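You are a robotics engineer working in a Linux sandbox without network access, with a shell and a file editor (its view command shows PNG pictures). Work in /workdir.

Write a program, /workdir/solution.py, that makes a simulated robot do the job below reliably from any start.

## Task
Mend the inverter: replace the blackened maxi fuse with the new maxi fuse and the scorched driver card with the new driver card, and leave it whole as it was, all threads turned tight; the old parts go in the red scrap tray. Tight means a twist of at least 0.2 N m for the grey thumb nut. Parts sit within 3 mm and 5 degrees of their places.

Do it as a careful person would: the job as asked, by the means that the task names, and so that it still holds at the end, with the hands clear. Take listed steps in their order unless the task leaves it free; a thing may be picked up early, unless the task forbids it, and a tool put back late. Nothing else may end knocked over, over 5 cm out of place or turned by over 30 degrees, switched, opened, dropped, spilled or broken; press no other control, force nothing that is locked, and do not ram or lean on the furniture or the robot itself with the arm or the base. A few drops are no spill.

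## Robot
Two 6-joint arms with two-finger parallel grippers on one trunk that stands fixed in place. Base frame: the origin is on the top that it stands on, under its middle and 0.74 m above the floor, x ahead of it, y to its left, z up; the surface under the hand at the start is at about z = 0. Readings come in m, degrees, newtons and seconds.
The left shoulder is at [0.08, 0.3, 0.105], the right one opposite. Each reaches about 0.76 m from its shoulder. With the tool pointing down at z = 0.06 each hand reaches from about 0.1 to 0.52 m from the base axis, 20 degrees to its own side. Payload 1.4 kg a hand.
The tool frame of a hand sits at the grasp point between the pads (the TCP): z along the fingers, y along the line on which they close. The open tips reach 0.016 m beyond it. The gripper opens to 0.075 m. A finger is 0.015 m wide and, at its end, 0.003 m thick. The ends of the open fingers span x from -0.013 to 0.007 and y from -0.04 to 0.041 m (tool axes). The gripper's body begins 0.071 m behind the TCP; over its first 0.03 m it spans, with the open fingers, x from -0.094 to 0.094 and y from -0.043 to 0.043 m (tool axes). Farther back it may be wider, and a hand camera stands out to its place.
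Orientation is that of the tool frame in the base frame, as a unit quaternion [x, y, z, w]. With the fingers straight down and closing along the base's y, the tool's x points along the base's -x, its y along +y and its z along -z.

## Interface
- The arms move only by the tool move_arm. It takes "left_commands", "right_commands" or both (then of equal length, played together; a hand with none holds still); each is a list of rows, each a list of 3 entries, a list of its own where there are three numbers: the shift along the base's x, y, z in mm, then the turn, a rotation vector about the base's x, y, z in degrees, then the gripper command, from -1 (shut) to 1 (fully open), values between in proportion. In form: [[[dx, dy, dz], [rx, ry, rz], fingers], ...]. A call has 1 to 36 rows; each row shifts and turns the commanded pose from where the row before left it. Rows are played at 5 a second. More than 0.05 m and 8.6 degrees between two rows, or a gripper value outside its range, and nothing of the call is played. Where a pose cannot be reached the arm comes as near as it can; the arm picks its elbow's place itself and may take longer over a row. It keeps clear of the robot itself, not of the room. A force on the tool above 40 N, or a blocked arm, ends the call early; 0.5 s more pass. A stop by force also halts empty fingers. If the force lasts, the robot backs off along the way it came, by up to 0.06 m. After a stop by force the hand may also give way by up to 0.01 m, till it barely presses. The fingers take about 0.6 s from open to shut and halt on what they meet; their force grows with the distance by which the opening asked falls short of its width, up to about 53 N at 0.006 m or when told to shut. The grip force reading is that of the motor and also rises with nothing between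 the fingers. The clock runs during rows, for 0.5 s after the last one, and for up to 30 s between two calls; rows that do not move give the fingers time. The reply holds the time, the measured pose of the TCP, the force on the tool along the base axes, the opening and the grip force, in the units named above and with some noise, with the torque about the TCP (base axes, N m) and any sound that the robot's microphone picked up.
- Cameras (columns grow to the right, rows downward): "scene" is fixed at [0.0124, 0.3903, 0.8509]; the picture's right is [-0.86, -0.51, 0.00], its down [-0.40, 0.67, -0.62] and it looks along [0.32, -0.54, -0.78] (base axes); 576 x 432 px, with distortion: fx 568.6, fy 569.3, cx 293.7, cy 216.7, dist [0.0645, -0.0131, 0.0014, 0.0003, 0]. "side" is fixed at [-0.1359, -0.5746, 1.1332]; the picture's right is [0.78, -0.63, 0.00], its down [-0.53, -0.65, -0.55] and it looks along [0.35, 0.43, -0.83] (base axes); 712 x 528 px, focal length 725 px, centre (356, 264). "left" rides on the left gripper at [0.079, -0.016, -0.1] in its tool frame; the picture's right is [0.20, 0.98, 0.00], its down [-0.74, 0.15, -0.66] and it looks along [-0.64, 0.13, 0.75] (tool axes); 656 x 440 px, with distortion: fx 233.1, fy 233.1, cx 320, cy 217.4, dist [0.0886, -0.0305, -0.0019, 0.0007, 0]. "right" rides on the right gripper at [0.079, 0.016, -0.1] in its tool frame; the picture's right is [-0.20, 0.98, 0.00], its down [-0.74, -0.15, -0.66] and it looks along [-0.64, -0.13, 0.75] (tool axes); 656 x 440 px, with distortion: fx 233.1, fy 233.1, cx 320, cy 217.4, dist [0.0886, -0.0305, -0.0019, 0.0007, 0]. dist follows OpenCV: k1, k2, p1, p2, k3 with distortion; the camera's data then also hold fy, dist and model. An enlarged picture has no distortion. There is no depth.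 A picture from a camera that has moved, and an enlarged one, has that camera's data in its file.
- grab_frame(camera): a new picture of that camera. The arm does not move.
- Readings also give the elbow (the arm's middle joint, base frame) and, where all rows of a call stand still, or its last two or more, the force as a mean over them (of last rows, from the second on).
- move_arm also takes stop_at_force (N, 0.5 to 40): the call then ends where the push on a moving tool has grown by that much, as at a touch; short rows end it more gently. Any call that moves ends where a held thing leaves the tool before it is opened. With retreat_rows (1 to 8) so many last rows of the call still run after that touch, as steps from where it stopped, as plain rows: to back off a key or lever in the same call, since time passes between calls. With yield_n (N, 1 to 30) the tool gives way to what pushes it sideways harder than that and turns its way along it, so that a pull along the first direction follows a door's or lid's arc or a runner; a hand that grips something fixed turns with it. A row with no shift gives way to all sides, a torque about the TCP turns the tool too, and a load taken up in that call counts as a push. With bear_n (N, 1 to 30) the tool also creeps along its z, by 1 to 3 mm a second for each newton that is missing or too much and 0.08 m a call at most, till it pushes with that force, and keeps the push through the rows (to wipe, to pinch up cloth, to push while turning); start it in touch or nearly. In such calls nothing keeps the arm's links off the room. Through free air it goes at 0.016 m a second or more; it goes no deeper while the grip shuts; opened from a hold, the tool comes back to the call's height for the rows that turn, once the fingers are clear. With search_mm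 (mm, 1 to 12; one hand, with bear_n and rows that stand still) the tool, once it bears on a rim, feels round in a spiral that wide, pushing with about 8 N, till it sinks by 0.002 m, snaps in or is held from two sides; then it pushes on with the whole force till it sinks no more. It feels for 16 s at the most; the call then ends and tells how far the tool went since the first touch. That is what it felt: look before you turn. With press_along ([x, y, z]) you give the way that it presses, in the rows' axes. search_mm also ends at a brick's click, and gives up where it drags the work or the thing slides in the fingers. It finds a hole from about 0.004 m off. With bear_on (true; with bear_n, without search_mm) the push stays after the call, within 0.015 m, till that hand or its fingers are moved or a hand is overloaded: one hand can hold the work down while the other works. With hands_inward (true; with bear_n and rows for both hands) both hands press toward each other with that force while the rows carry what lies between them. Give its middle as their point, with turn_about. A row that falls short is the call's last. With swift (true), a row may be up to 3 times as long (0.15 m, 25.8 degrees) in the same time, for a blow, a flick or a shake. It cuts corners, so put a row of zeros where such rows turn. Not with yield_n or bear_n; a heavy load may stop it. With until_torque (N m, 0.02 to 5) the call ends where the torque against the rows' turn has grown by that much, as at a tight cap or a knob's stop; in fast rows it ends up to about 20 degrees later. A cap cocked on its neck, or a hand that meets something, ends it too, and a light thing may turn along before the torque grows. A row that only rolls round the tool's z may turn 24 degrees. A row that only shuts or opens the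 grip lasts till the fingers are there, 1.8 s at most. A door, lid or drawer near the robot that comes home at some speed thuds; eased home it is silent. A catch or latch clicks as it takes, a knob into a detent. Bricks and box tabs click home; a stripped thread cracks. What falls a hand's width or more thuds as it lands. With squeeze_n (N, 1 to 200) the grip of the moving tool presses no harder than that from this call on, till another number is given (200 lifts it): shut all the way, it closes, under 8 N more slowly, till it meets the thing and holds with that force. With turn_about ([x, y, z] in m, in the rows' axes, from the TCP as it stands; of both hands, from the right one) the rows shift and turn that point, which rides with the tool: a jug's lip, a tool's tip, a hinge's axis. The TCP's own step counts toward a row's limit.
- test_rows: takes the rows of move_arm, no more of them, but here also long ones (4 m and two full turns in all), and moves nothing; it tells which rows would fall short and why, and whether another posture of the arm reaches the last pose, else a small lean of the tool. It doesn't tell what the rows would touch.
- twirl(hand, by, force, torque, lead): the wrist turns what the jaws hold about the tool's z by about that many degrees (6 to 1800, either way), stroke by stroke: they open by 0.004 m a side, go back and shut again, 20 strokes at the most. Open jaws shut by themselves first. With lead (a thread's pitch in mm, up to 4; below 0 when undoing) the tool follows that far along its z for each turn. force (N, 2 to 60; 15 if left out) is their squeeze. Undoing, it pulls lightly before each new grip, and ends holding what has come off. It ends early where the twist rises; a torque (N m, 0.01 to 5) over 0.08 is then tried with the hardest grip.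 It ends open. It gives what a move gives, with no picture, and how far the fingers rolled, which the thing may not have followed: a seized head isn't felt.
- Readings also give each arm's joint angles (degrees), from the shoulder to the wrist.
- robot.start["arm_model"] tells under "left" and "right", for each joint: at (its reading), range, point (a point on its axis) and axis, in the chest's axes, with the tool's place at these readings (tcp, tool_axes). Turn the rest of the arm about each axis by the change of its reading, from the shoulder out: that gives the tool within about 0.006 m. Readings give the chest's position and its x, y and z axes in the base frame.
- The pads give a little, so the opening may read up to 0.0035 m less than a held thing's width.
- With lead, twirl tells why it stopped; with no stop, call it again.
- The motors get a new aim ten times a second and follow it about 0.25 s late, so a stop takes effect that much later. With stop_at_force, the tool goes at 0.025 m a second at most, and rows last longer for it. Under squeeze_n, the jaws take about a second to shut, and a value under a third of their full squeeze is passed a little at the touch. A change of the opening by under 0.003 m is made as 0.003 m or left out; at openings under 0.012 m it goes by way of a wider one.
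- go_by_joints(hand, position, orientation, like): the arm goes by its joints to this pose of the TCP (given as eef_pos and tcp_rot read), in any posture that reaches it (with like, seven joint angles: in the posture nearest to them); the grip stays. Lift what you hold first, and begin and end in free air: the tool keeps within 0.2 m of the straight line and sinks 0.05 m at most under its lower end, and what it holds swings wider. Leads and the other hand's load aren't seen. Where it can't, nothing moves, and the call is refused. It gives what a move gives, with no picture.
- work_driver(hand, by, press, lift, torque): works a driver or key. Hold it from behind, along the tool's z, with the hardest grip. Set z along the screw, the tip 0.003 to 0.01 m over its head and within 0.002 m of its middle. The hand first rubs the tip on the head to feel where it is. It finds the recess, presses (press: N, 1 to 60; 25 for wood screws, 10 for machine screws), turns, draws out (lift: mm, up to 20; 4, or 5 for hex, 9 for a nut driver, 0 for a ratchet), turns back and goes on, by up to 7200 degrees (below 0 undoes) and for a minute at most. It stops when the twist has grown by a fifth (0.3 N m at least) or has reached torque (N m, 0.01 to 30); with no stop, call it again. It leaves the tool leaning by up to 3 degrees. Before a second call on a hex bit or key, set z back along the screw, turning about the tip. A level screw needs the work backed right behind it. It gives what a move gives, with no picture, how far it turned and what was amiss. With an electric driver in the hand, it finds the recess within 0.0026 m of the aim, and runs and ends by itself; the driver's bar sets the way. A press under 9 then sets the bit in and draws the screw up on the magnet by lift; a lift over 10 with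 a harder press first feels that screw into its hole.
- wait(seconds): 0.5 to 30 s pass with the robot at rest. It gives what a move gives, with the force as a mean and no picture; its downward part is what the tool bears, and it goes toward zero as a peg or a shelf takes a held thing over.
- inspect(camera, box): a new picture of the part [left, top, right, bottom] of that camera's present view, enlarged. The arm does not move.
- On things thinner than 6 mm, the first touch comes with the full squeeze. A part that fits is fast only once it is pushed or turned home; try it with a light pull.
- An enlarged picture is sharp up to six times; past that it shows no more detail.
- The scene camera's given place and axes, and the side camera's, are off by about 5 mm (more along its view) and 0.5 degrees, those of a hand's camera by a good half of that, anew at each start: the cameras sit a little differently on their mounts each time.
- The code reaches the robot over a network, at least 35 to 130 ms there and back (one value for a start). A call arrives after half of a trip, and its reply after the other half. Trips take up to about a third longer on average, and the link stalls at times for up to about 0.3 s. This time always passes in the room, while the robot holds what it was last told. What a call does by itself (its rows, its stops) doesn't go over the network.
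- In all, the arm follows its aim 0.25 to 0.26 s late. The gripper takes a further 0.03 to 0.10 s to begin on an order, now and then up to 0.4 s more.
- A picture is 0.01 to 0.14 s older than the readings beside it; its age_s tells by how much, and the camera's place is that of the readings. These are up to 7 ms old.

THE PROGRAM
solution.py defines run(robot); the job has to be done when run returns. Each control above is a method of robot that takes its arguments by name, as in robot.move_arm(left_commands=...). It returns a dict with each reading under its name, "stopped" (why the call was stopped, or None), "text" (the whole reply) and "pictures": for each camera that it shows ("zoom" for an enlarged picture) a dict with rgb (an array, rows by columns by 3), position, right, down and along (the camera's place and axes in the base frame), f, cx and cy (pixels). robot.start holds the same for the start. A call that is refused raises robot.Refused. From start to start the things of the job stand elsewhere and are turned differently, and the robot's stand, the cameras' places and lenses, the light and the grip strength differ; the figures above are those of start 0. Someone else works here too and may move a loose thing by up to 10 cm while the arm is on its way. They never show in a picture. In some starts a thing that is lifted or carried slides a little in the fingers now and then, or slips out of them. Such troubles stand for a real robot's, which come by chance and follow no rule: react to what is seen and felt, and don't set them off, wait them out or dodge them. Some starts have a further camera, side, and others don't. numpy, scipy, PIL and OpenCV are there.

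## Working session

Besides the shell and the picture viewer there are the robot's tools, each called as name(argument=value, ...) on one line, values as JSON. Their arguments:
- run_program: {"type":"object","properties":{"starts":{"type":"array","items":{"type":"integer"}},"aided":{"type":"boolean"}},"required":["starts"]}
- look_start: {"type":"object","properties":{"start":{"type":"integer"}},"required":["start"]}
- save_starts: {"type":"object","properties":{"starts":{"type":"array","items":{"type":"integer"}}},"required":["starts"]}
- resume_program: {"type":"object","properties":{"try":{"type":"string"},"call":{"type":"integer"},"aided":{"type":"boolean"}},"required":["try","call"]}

Start 0 reads:
time: 0.0
left_eef_pos: [0.3972, 0.2936, 0.1198]
left_tcp_rot: [-0.003, 1.0, -0.006, -0.003]
left_wrist_force: [-0.6, -0.4, -0.8]
left_ft_torque: [0.0, -0.01, 0.03]
left_width: 0.0749
left_finger_force: 0.1
left_joint angles: [0.6, 24.7, 0.0, 75.6, 79.9, 89.3, 0.9]
left_elbow: [0.1901, 0.2991, 0.3451]
right_eef_pos: [0.3982, -0.2945, 0.1259]
right_tcp_rot: [0.002, 1.0, 0.005, -0.003]
right_wrist_force: [0.2, 0.3, -0.7]
right_ft_torque: [0.04, 0.01, 0.0]
right_width: 0.0749
right_finger_force: 0.0
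right_joint angles: [0.6, 25.2, 0.0, 73.6, 81.5, 89.4, 0.7]
right_elbow: [0.1919, -0.299, 0.3438]
chest position: [0.0001, -0.0, 0.105]
chest axes: [[1.0, 0.0, 0.0], [0.0, 1.0, 0.0], [0.0, 0.0, 1.0]]
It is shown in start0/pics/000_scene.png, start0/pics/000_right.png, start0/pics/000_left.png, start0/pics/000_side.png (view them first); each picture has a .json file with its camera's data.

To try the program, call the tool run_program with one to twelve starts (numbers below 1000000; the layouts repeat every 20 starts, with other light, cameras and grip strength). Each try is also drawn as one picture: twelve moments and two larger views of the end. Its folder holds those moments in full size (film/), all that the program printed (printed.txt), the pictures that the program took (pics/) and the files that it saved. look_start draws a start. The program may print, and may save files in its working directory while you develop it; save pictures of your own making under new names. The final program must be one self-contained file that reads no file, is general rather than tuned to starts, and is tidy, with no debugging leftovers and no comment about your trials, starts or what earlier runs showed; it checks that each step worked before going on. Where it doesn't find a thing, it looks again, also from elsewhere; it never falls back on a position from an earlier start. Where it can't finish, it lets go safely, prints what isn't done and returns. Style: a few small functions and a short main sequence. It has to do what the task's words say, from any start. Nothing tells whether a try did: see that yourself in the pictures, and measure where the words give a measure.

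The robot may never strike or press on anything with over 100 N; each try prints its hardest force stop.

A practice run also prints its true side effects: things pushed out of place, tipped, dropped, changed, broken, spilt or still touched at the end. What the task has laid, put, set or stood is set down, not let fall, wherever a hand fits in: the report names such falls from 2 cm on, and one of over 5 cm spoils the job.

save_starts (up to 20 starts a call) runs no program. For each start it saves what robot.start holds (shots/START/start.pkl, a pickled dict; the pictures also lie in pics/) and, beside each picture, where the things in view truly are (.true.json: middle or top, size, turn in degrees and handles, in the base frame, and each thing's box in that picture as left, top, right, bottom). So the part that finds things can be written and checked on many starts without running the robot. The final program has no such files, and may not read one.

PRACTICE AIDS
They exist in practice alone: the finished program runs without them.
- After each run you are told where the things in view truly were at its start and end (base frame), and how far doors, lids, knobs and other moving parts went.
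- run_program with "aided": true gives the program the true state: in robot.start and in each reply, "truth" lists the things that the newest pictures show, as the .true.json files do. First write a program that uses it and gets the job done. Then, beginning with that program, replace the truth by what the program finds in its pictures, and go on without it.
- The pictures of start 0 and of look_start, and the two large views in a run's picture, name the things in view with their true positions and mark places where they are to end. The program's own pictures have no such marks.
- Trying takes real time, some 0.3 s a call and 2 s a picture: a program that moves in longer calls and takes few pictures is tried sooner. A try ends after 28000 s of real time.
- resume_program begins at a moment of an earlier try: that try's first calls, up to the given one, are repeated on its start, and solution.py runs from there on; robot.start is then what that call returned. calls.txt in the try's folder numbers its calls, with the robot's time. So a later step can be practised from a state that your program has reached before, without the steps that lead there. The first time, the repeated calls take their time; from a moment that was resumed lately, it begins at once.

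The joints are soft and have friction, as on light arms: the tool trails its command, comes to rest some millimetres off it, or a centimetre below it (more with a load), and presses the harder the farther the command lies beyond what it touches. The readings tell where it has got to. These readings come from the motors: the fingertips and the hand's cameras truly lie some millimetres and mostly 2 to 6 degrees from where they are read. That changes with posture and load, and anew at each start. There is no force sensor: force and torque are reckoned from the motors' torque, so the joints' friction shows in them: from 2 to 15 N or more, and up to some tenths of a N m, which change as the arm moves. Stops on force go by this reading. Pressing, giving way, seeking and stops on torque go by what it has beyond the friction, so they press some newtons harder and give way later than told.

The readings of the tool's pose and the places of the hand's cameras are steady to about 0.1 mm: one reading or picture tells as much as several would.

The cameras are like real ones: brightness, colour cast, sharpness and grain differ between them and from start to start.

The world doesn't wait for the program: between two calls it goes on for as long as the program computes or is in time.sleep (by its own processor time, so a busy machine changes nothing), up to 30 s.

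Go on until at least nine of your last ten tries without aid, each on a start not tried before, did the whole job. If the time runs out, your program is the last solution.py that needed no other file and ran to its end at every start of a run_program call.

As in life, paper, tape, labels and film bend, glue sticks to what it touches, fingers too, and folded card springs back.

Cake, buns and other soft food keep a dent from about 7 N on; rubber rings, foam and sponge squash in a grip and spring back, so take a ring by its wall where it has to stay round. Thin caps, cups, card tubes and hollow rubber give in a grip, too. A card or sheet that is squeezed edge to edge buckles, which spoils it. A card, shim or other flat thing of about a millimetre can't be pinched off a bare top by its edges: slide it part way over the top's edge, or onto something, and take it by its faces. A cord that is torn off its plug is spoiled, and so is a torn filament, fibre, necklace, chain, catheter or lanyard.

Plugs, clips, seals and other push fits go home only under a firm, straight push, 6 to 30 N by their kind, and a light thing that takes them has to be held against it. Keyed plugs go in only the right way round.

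```bash
cd /workdir; ls -laR . | head -50; nproc; free -g; python3 -c "import sys, numpy, scipy, cv2, PIL; print(sys.version, numpy.__version__, scipy.__version__, cv2.__version__, PIL.__version__)"
```

```text
.:
total 16
drwxr-xr-x  4 agent agent 4096 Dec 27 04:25 .
drwxr-xr-x 22 root  root  4096 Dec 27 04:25 ..
drwxr-xr-x  2 agent agent 4096 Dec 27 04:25 pics
drwxr-xr-x  3 agent agent 4096 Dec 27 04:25 start0

./pics:
total 8
drwxr-xr-x 2 agent agent 4096 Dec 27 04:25 .
drwxr-xr-x 4 agent agent 4096 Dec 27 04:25 ..

./start0:
total 12
drwxr-xr-x 3 agent agent 4096 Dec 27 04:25 .
drwxr-xr-x 4 agent agent 4096 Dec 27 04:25 ..
drwxr-xr-x 2 agent agent 4096 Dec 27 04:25 pics

./start0/pics:
total 1792
drwxr-xr-x 2 agent agent   4096 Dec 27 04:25 .
drwxr-xr-x 3 agent agent   4096 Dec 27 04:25 ..
-rw-r--r-- 1 agent agent    278 Jan  1  1970 000_left.json
-rw-r--r-- 1 agent agent 346359 Jan  1  1970 000_left.png
-rw-r--r-- 1 agent agent    277 Jan  1  1970 000_right.json
-rw-r--r-- 1 agent agent 419674 Jan  1  1970 000_right.png
-rw-r--r-- 1 agent agent    275 Jan  1  1970 000_scene.json
-rw-r--r-- 1 agent agent 353129 Jan  1  1970 000_scene.png
-rw-r--r-- 1 agent agent    199 Jan  1  1970 000_side.json
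-rw-r--r-- 1 agent agent 682464 Jan  1  1970 000_side.png
2
               total        used        free      shared  buff/cache   available
Mem:               3           0           3           0           0           3
Swap:              0           0           0
3.13.15 (main, Aug  5 2026, 12:25:43) [GCC 15.3.0] 2.3.5 1.16.1 4.12.0 12.3.0
```

View /workdir/start0/pics/000_scene.png

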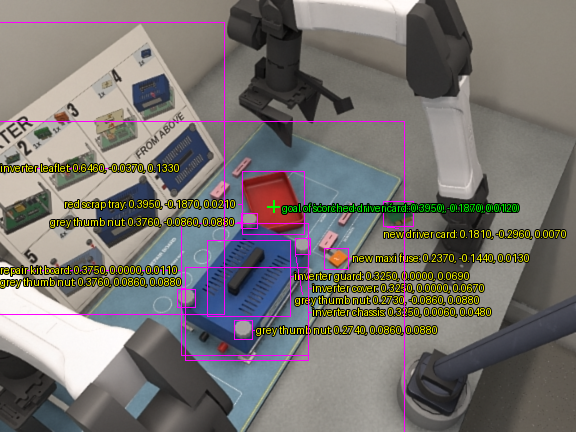

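View /workdir/start0/pics/000_right.png

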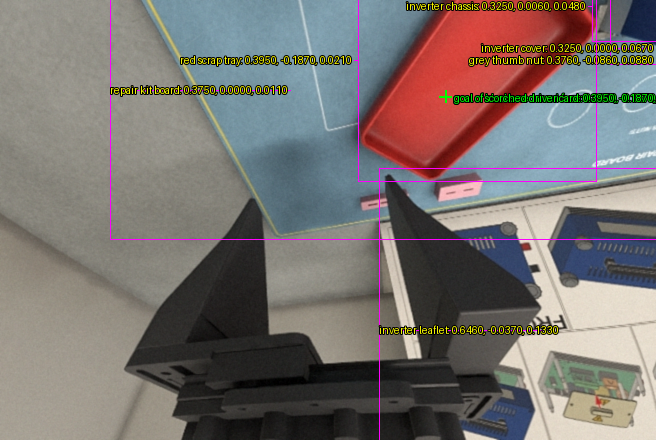

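View /workdir/start0/pics/000_left.png

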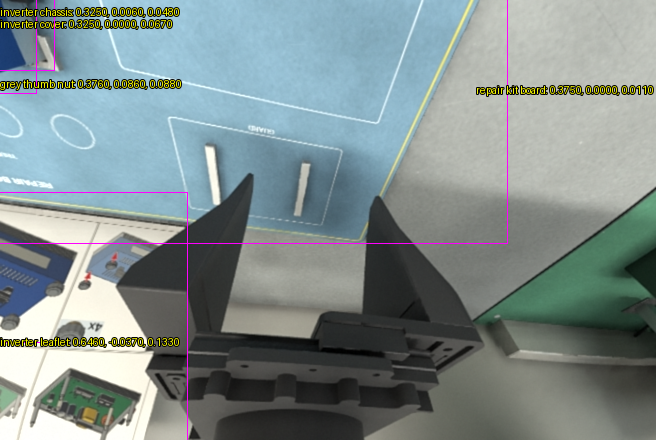

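View /workdir/start0/pics/000_side.png

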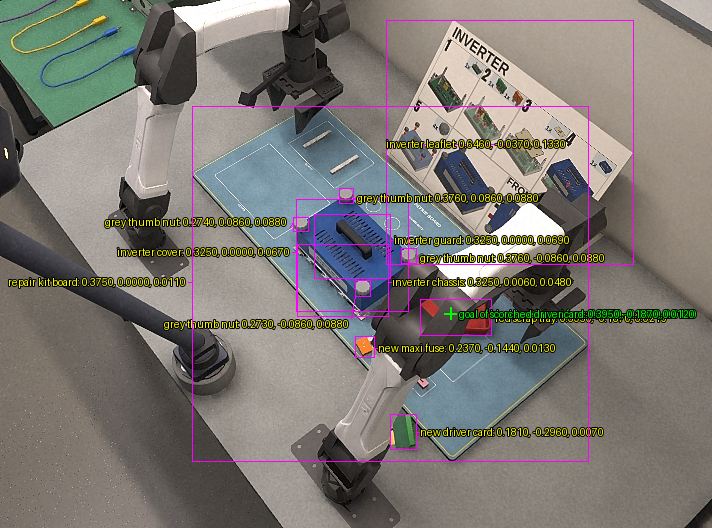

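save_starts(starts=[0,1,2,3,4,5,6,7,8,9,10,11,12,13,14,15,16,17,18,19])

```text
shots/0: start.pkl, pics/000_scene.true.json, pics/000_right.true.json, pics/000_left.true.json, pics/000_side.true.json
shots/1: start.pkl, pics/000_scene.true.json, pics/000_right.true.json, pics/000_left.true.json, pics/000_side.true.json
shots/2: start.pkl, pics/000_scene.true.json, pics/000_right.true.json, pics/000_left.true.json, pics/000_side.true.json
shots/3: start.pkl, pics/000_scene.true.json, pics/000_right.true.json, pics/000_left.true.json, pics/000_side.true.json
shots/4: start.pkl, pics/000_scene.true.json, pics/000_right.true.json, pics/000_left.true.json, pics/000_side.true.json
shots/5: start.pkl, pics/000_scene.true.json, pics/000_right.true.json, pics/000_left.true.json, pics/000_side.true.json
shots/6: start.pkl, pics/000_scene.true.json, pics/000_right.true.json, pics/000_left.true.json, pics/000_side.true.json
shots/7: start.pkl, pics/000_scene.true.json, pics/000_right.true.json, pics/000_left.true.json, pics/000_side.true.json
shots/8: start.pkl, pics/000_scene.true.json, pics/000_right.true.json, pics/000_left.true.json, pics/000_side.true.json
shots/9: start.pkl, pics/000_scene.true.json, pics/000_right.true.json, pics/000_left.true.json, pics/000_side.true.json
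shots/10: start.pkl, pics/000_scene.true.json, pics/000_right.true.json, pics/000_left.true.json, pics/000_side.true.json
shots/11: start.pkl, pics/000_scene.true.json, pics/000_right.true.json, pics/000_left.true.json, pics/000_side.true.json
shots/12: start.pkl, pics/000_scene.true.json, pics/000_right.true.json, pics/000_left.true.json, pics/000_side.true.json
shots/13: start.pkl, pics/000_scene.true.json, pics/000_right.true.json, pics/000_left.true.json, pics/000_side.true.json
shots/14: start.pkl, pics/000_scene.true.json, pics/000_right.true.json, pics/000_left.true.json, pics/000_side.true.json
shots/15: start.pkl, pics/000_scene.true.json, pics/000_right.true.json, pics/000_left.true.json, pics/000_side.true.json
shots/16: start.pkl, pics/000_scene.true.json, pics/000_right.true.json, pics/000_left.true.json, pics/000_side.true.json
shots/17: start.pkl, pics/000_scene.true.json, pics/000_right.true.json, pics/000_left.true.json, pics/000_side.true.json
shots/18: start.pkl, pics/000_scene.true.json, pics/000_right.true.json, pics/000_left.true.json, pics/000_side.true.json
shots/19: start.pkl, pics/000_scene.true.json, pics/000_right.true.json, pics/000_left.true.json, pics/000_side.true.json
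```

```bash
cd /workdir; cat start0/pics/*.json; ls -R shots | head -40
```

```text
{"position": [0.3196, 0.2788, 0.2214], "right": [-0.2079, 0.9781, -0.0105], "down": [0.7413, 0.1646, 0.6507], "along": [0.6381, 0.1275, -0.7593], "f": 233.1, "cx": 320.0, "cy": 217.4, "fy": 233.1, "dist": [0.0886, -0.0305, -0.0019, 0.0007, 0], "model": "radial", "age_s": 0.087}{"position": [0.3194, -0.2792, 0.2262], "right": [0.2062, 0.9785, 0.0096], "down": [0.7423, -0.1628, 0.65], "along": [0.6376, -0.1269, -0.7599], "f": 233.1, "cx": 320.0, "cy": 217.4, "fy": 233.1, "dist": [0.0886, -0.0305, -0.0019, 0.0007, 0], "model": "radial", "age_s": 0.101}{"position": [0.0124, 0.3903, 0.8509], "right": [-0.8619, -0.507, 0.0], "down": [-0.3962, 0.6736, -0.624], "along": [0.3164, -0.5378, -0.7815], "f": 568.6, "cx": 293.7, "cy": 216.7, "fy": 569.3, "dist": [0.0645, -0.0131, 0.0014, 0.0003, 0], "model": "radial", "age_s": 0.111}{"position": [-0.1359, -0.5746, 1.1332], "right": [0.775, -0.6319, 0.0], "down": [-0.5272, -0.6465, -0.5515], "along": [0.3485, 0.4274, -0.8342], "f": 725.3, "cx": 356.0, "cy": 264.0, "age_s": 0.113}shots:
0
1
10
11
12
13
14
15
16
17
18
19
2
3
4
5
6
7
8
9

shots/0:
pics
start.pkl

shots/0/pics:
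000_left.json
000_left.png
000_left.true.json
000_right.json
000_right.png
000_right.true.json
000_scene.json
000_scene.png
000_scene.true.json
000_side.json
000_side.png
000_side.true.json
```

```bash
cd /workdir; cat shots/0/pics/000_scene.true.json; echo; python3 -c "
import pickle, numpy as np
s=pickle.load(open('shots/0/start.pkl','rb'))
for k,v in s.items():
    if k=='pictures':
        for c,p in v.items(): print(c,{a:(b.shape if hasattr(b,'shape') and a=='rgb' else b) for a,b in p.items()})
    else: print(k,repr(v))
"
```

```text
{"time_s": 0.0, "things": [{"name": "inverter guard", "centre": [0.325, 0.0, 0.069], "size": [0.14, 0.088, 0.012], "yaw": -90.0, "tilt": 0, "foot_top_z": [0.063, 0.075], "box": [207, 240, 290, 316]}, {"name": "inverter cover", "centre": [0.325, 0.0, 0.067], "size": [0.19, 0.12, 0.074], "yaw": -90.0, "tilt": 0, "foot_top_z": [0.03, 0.104], "box": [181, 223, 308, 355]}, {"name": "new maxi fuse", "centre": [0.237, -0.144, 0.013], "size": [0.029, 0.009, 0.034], "yaw": -103.0, "tilt": 90, "foot_top_z": [0.008, 0.017], "box": [324, 248, 348, 269]}, {"name": "new driver card", "centre": [0.181, -0.296, 0.007], "size": [0.05, 0.012, 0.04], "yaw": 58.0, "tilt": 78, "foot_top_z": [-0.006, 0.02], "box": [383, 201, 413, 226]}, {"name": "grey thumb nut", "centre": [0.274, 0.086, 0.088], "size": [0.026, 0.026, 0.017], "yaw": -90.0, "tilt": 0, "foot_top_z": [0.08, 0.097], "box": [234, 320, 252, 339]}, {"name": "grey thumb nut", "centre": [0.376, 0.086, 0.088], "size": [0.026, 0.026, 0.017], "yaw": -90.0, "tilt": 0, "foot_top_z": [0.08, 0.097], "box": [177, 289, 195, 307]}, {"name": "grey thumb nut", "centre": [0.273, -0.086, 0.088], "size": [0.026, 0.026, 0.017], "yaw": -90.0, "tilt": 0, "foot_top_z": [0.08, 0.097], "box": [295, 238, 310, 254]}, {"name":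 "grey thumb nut", "centre": [0.376, -0.086, 0.088], "size": [0.026, 0.026, 0.017], "yaw": -90.0, "tilt": 0, "foot_top_z": [0.08, 0.097], "box": [241, 213, 257, 228]}, {"name": "inv scrap", "top": [0.395, -0.187, 0.012], "size": [0.124, 0.084], "yaw": 138.0}, {"name": "red scrap tray", "centre": [0.395, -0.187, 0.021], "size": [0.13, 0.09, 0.025], "yaw": 138.0, "tilt": 0, "foot_top_z": [0.008, 0.033], "box": [242, 171, 304, 234]}, {"name": "inverter chassis", "centre": [0.325, 0.006, 0.048], "size": [0.203, 0.12, 0.079], "yaw": -90.0, "tilt": 0, "foot_top_z": [0.008, 0.087], "box": [185, 267, 308, 360]}, {"name": "repair kit board", "centre": [0.375, 0.0, 0.011], "size": [0.77, 0.33, 0.022], "yaw": -90.0, "tilt": 0, "foot_top_z": [0.0, 0.022], "box": [-5, 121, 404, 443]}, {"name": "inverter leaflet", "centre": [0.646, -0.037, 0.133], "size": [0.42, 0.193, 0.265], "yaw": -91.0, "tilt": 0, "foot_top_z": [0.0, 0.265], "box": [-4, 22, 224, 314]}]}
stopped None
text 'time: 0.0\nleft_eef_pos: [0.3972, 0.2936, 0.1198]\nleft_tcp_rot: [-0.003, 1.0, -0.006, -0.003]\nleft_wrist_force: [-0.6, -0.4, -0.8]\nleft_ft_torque: [0.0, -0.01, 0.03]\nleft_width: 0.0749\nleft_finger_force: 0.1\nleft_joint angles: [0.6, 24.7, 0.0, 75.6, 79.9, 89.3, 0.9]\nleft_elbow: [0.1901, 0.2991, 0.3451]\nright_eef_pos: [0.3982, -0.2945, 0.1259]\nright_tcp_rot: [0.002, 1.0, 0.005, -0.003]\nright_wrist_force: [0.2, 0.3, -0.7]\nright_ft_torque: [0.04, 0.01, 0.0]\nright_width: 0.0749\nright_finger_force: 0.0\nright_joint angles: [0.6, 25.2, 0.0, 73.6, 81.5, 89.4, 0.7]\nright_elbow: [0.1919, -0.299, 0.3438]\nchest position: [0.0001, -0.0, 0.105]\nchest axes: [[1.0, 0.0, 0.0], [0.0, 1.0, 0.0], [0.0, 0.0, 1.0]]'
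time 0.0
left_eef_pos [0.3972, 0.2936, 0.1198]
left_tcp_rot [-0.003, 1.0, -0.006, -0.003]
left_wrist_force [-0.6, -0.4, -0.8]
left_ft_torque [0.0, -0.01, 0.03]
left_width 0.0749
left_finger_force 0.1
left_joint angles [0.6, 24.7, 0.0, 75.6, 79.9, 89.3, 0.9]
left_elbow [0.1901, 0.2991, 0.3451]
right_eef_pos [0.3982, -0.2945, 0.1259]
right_tcp_rot [0.002, 1.0, 0.005, -0.003]
right_wrist_force [0.2, 0.3, -0.7]
right_ft_torque [0.04, 0.01, 0.0]
right_width 0.0749
right_finger_force 0.0
right_joint angles [0.6, 25.2, 0.0, 73.6, 81.5, 89.4, 0.7]
right_elbow [0.1919, -0.299, 0.3438]
chest position [0.0001, -0.0, 0.105]
chest axes [[1.0, 0.0, 0.0], [0.0, 1.0, 0.0], [0.0, 0.0, 1.0]]
scene {'position': array([0.0124, 0.3903, 0.8509]), 'right': array([-0.8619, -0.507 ,  0.    ]), 'down': array([-0.3962,  0.6736, -0.624 ]), 'along': array([ 0.3164, -0.5378, -0.7815]), 'f': 568.6, 'cx': 293.7, 'cy': 216.7, 'fy': 569.3, 'dist': array([ 0.0645, -0.0131,  0.0014,  0.0003,  0.    ]), 'model': 'radial', 'age_s': 0.111, 'rgb': (432, 576, 3)}
right {'position': array([ 0.3194, -0.2792,  0.2262]), 'right': array([0.2062, 0.9785, 0.0096]), 'down': array([ 0.7423, -0.1628,  0.65  ]), 'along': array([ 0.6376, -0.1269, -0.7599]), 'f': 233.1, 'cx': 320.0, 'cy': 217.4, 'fy': 233.1, 'dist': array([ 0.0886, -0.0305, -0.0019,  0.0007,  0.    ]), 'model': 'radial', 'age_s': 0.101, 'rgb': (440, 656, 3)}
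left {'position': array([0.3196, 0.2788, 0.2214]), 'right': array([-0.2079,  0.9781, -0.0105]), 'down': array([0.7413, 0.1646, 0.6507]), 'along': array([ 0.6381,  0.1275, -0.7593]), 'f': 233.1, 'cx': 320.0, 'cy': 217.4, 'fy': 233.1, 'dist': array([ 0.0886, -0.0305, -0.0019,  0.0007,  0.    ]), 'model': 'radial', 'age_s': 0.087, 'rgb': (440, 656, 3)}
side {'position': array([-0.1359, -0.5746,  1.1332]), 'right': array([ 0.775 , -0.6319,  0.    ]), 'down': array([-0.5272, -0.6465, -0.5515]), 'along': array([ 0.3485,  0.4274, -0.8342]), 'f': 725.3, 'cx': 356.0, 'cy': 264.0, 'age_s': 0.113, 'rgb': (528, 712, 3)}
arm_model {'left': {'at': [0.6, 24.72, 0.0, 75.6, 79.95, 89.29, 0.92], 'range': [[-148.0, 173.0], [-88.0, 118.0], [0.0, 0.0], [2.0, 175.0], [-88.0, 88.0], [2.0, 178.0], [-118.0, 118.0]], 'point': [[0.06, 0.3, -0.0409], [0.08, 0.2998, 0.0], [0.08, 0.2998, 0.0], [0.1904, 0.2986, 0.2398], [0.4422, 0.296, 0.255], [0.4813, 0.2956, 0.1808], [0.4417, 0.2956, 0.1457]], 'axis': [[0.0, 0.0, -1.0], [0.0104, 0.9999, 0.0], [0.0, 0.0, 0.0], [0.0104, 0.9999, 0.0], [0.0104, 0.9999, 0.0], [0.9999, -0.0104, -0.0047], [0.0048, 0.0123, 0.9999]], 'slides': [False, False, False, False, False, False, False], 'tcp': [0.397, 0.2937, 0.0149], 'tool_axes': [[-1.0, -0.0057, 0.0049], [-0.0057, 0.9999, -0.0123], [-0.0048, -0.0123, -0.9999]]}, 'right': {'at': [0.57, 25.17, 0.0, 73.61, 81.55, 89.37, 0.73], 'range': [[-148.0, 173.0], [-88.0, 118.0], [0.0, 0.0], [2.0, 175.0], [-88.0, 88.0], [2.0, 178.0], [-118.0, 118.0]], 'point': [[0.06, -0.3, -0.0409], [0.08, -0.2998, 0.0], [0.08, -0.2998, 0.0], [0.1923, -0.2987, 0.239], [0.4436, -0.2962, 0.2609], [0.4826, -0.2958, 0.1867], [0.4429, -0.2958, 0.1516]], 'axis': [[0.0, 0.0, 1.0], [-0.0099, 1.0, 0.0], [0.0, 0.0, 0.0], [-0.0099, 1.0, 0.0], [-0.0099, 1.0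, 0.0], [-0.9999, -0.0099, 0.0057], [-0.0058, 0.011, -0.9999]], 'slides': [False, False, False, False, False, False, False], 'tcp': [0.3982, -0.2942, 0.0208], 'tool_axes': [[-1.0, 0.0028, 0.0058], [0.0029, 0.9999, 0.011], [-0.0058, 0.011, -0.9999]]}}
```

```bash
cd /workdir; python3 -c "
from PIL import Image
W=Image.new('RGB',(576*3,432*3))
for part in range(2):
  W=Image.new('RGB',(576*4,432*3))
  for i in range(10):
    W.paste(Image.open(f'shots/{i+10*part}/pics/000_scene.png'),(576*(i%4),432*(i//4)))
  W.save(f'/tmp/scenes{part}.png')
"
```

```text
(no output)
```

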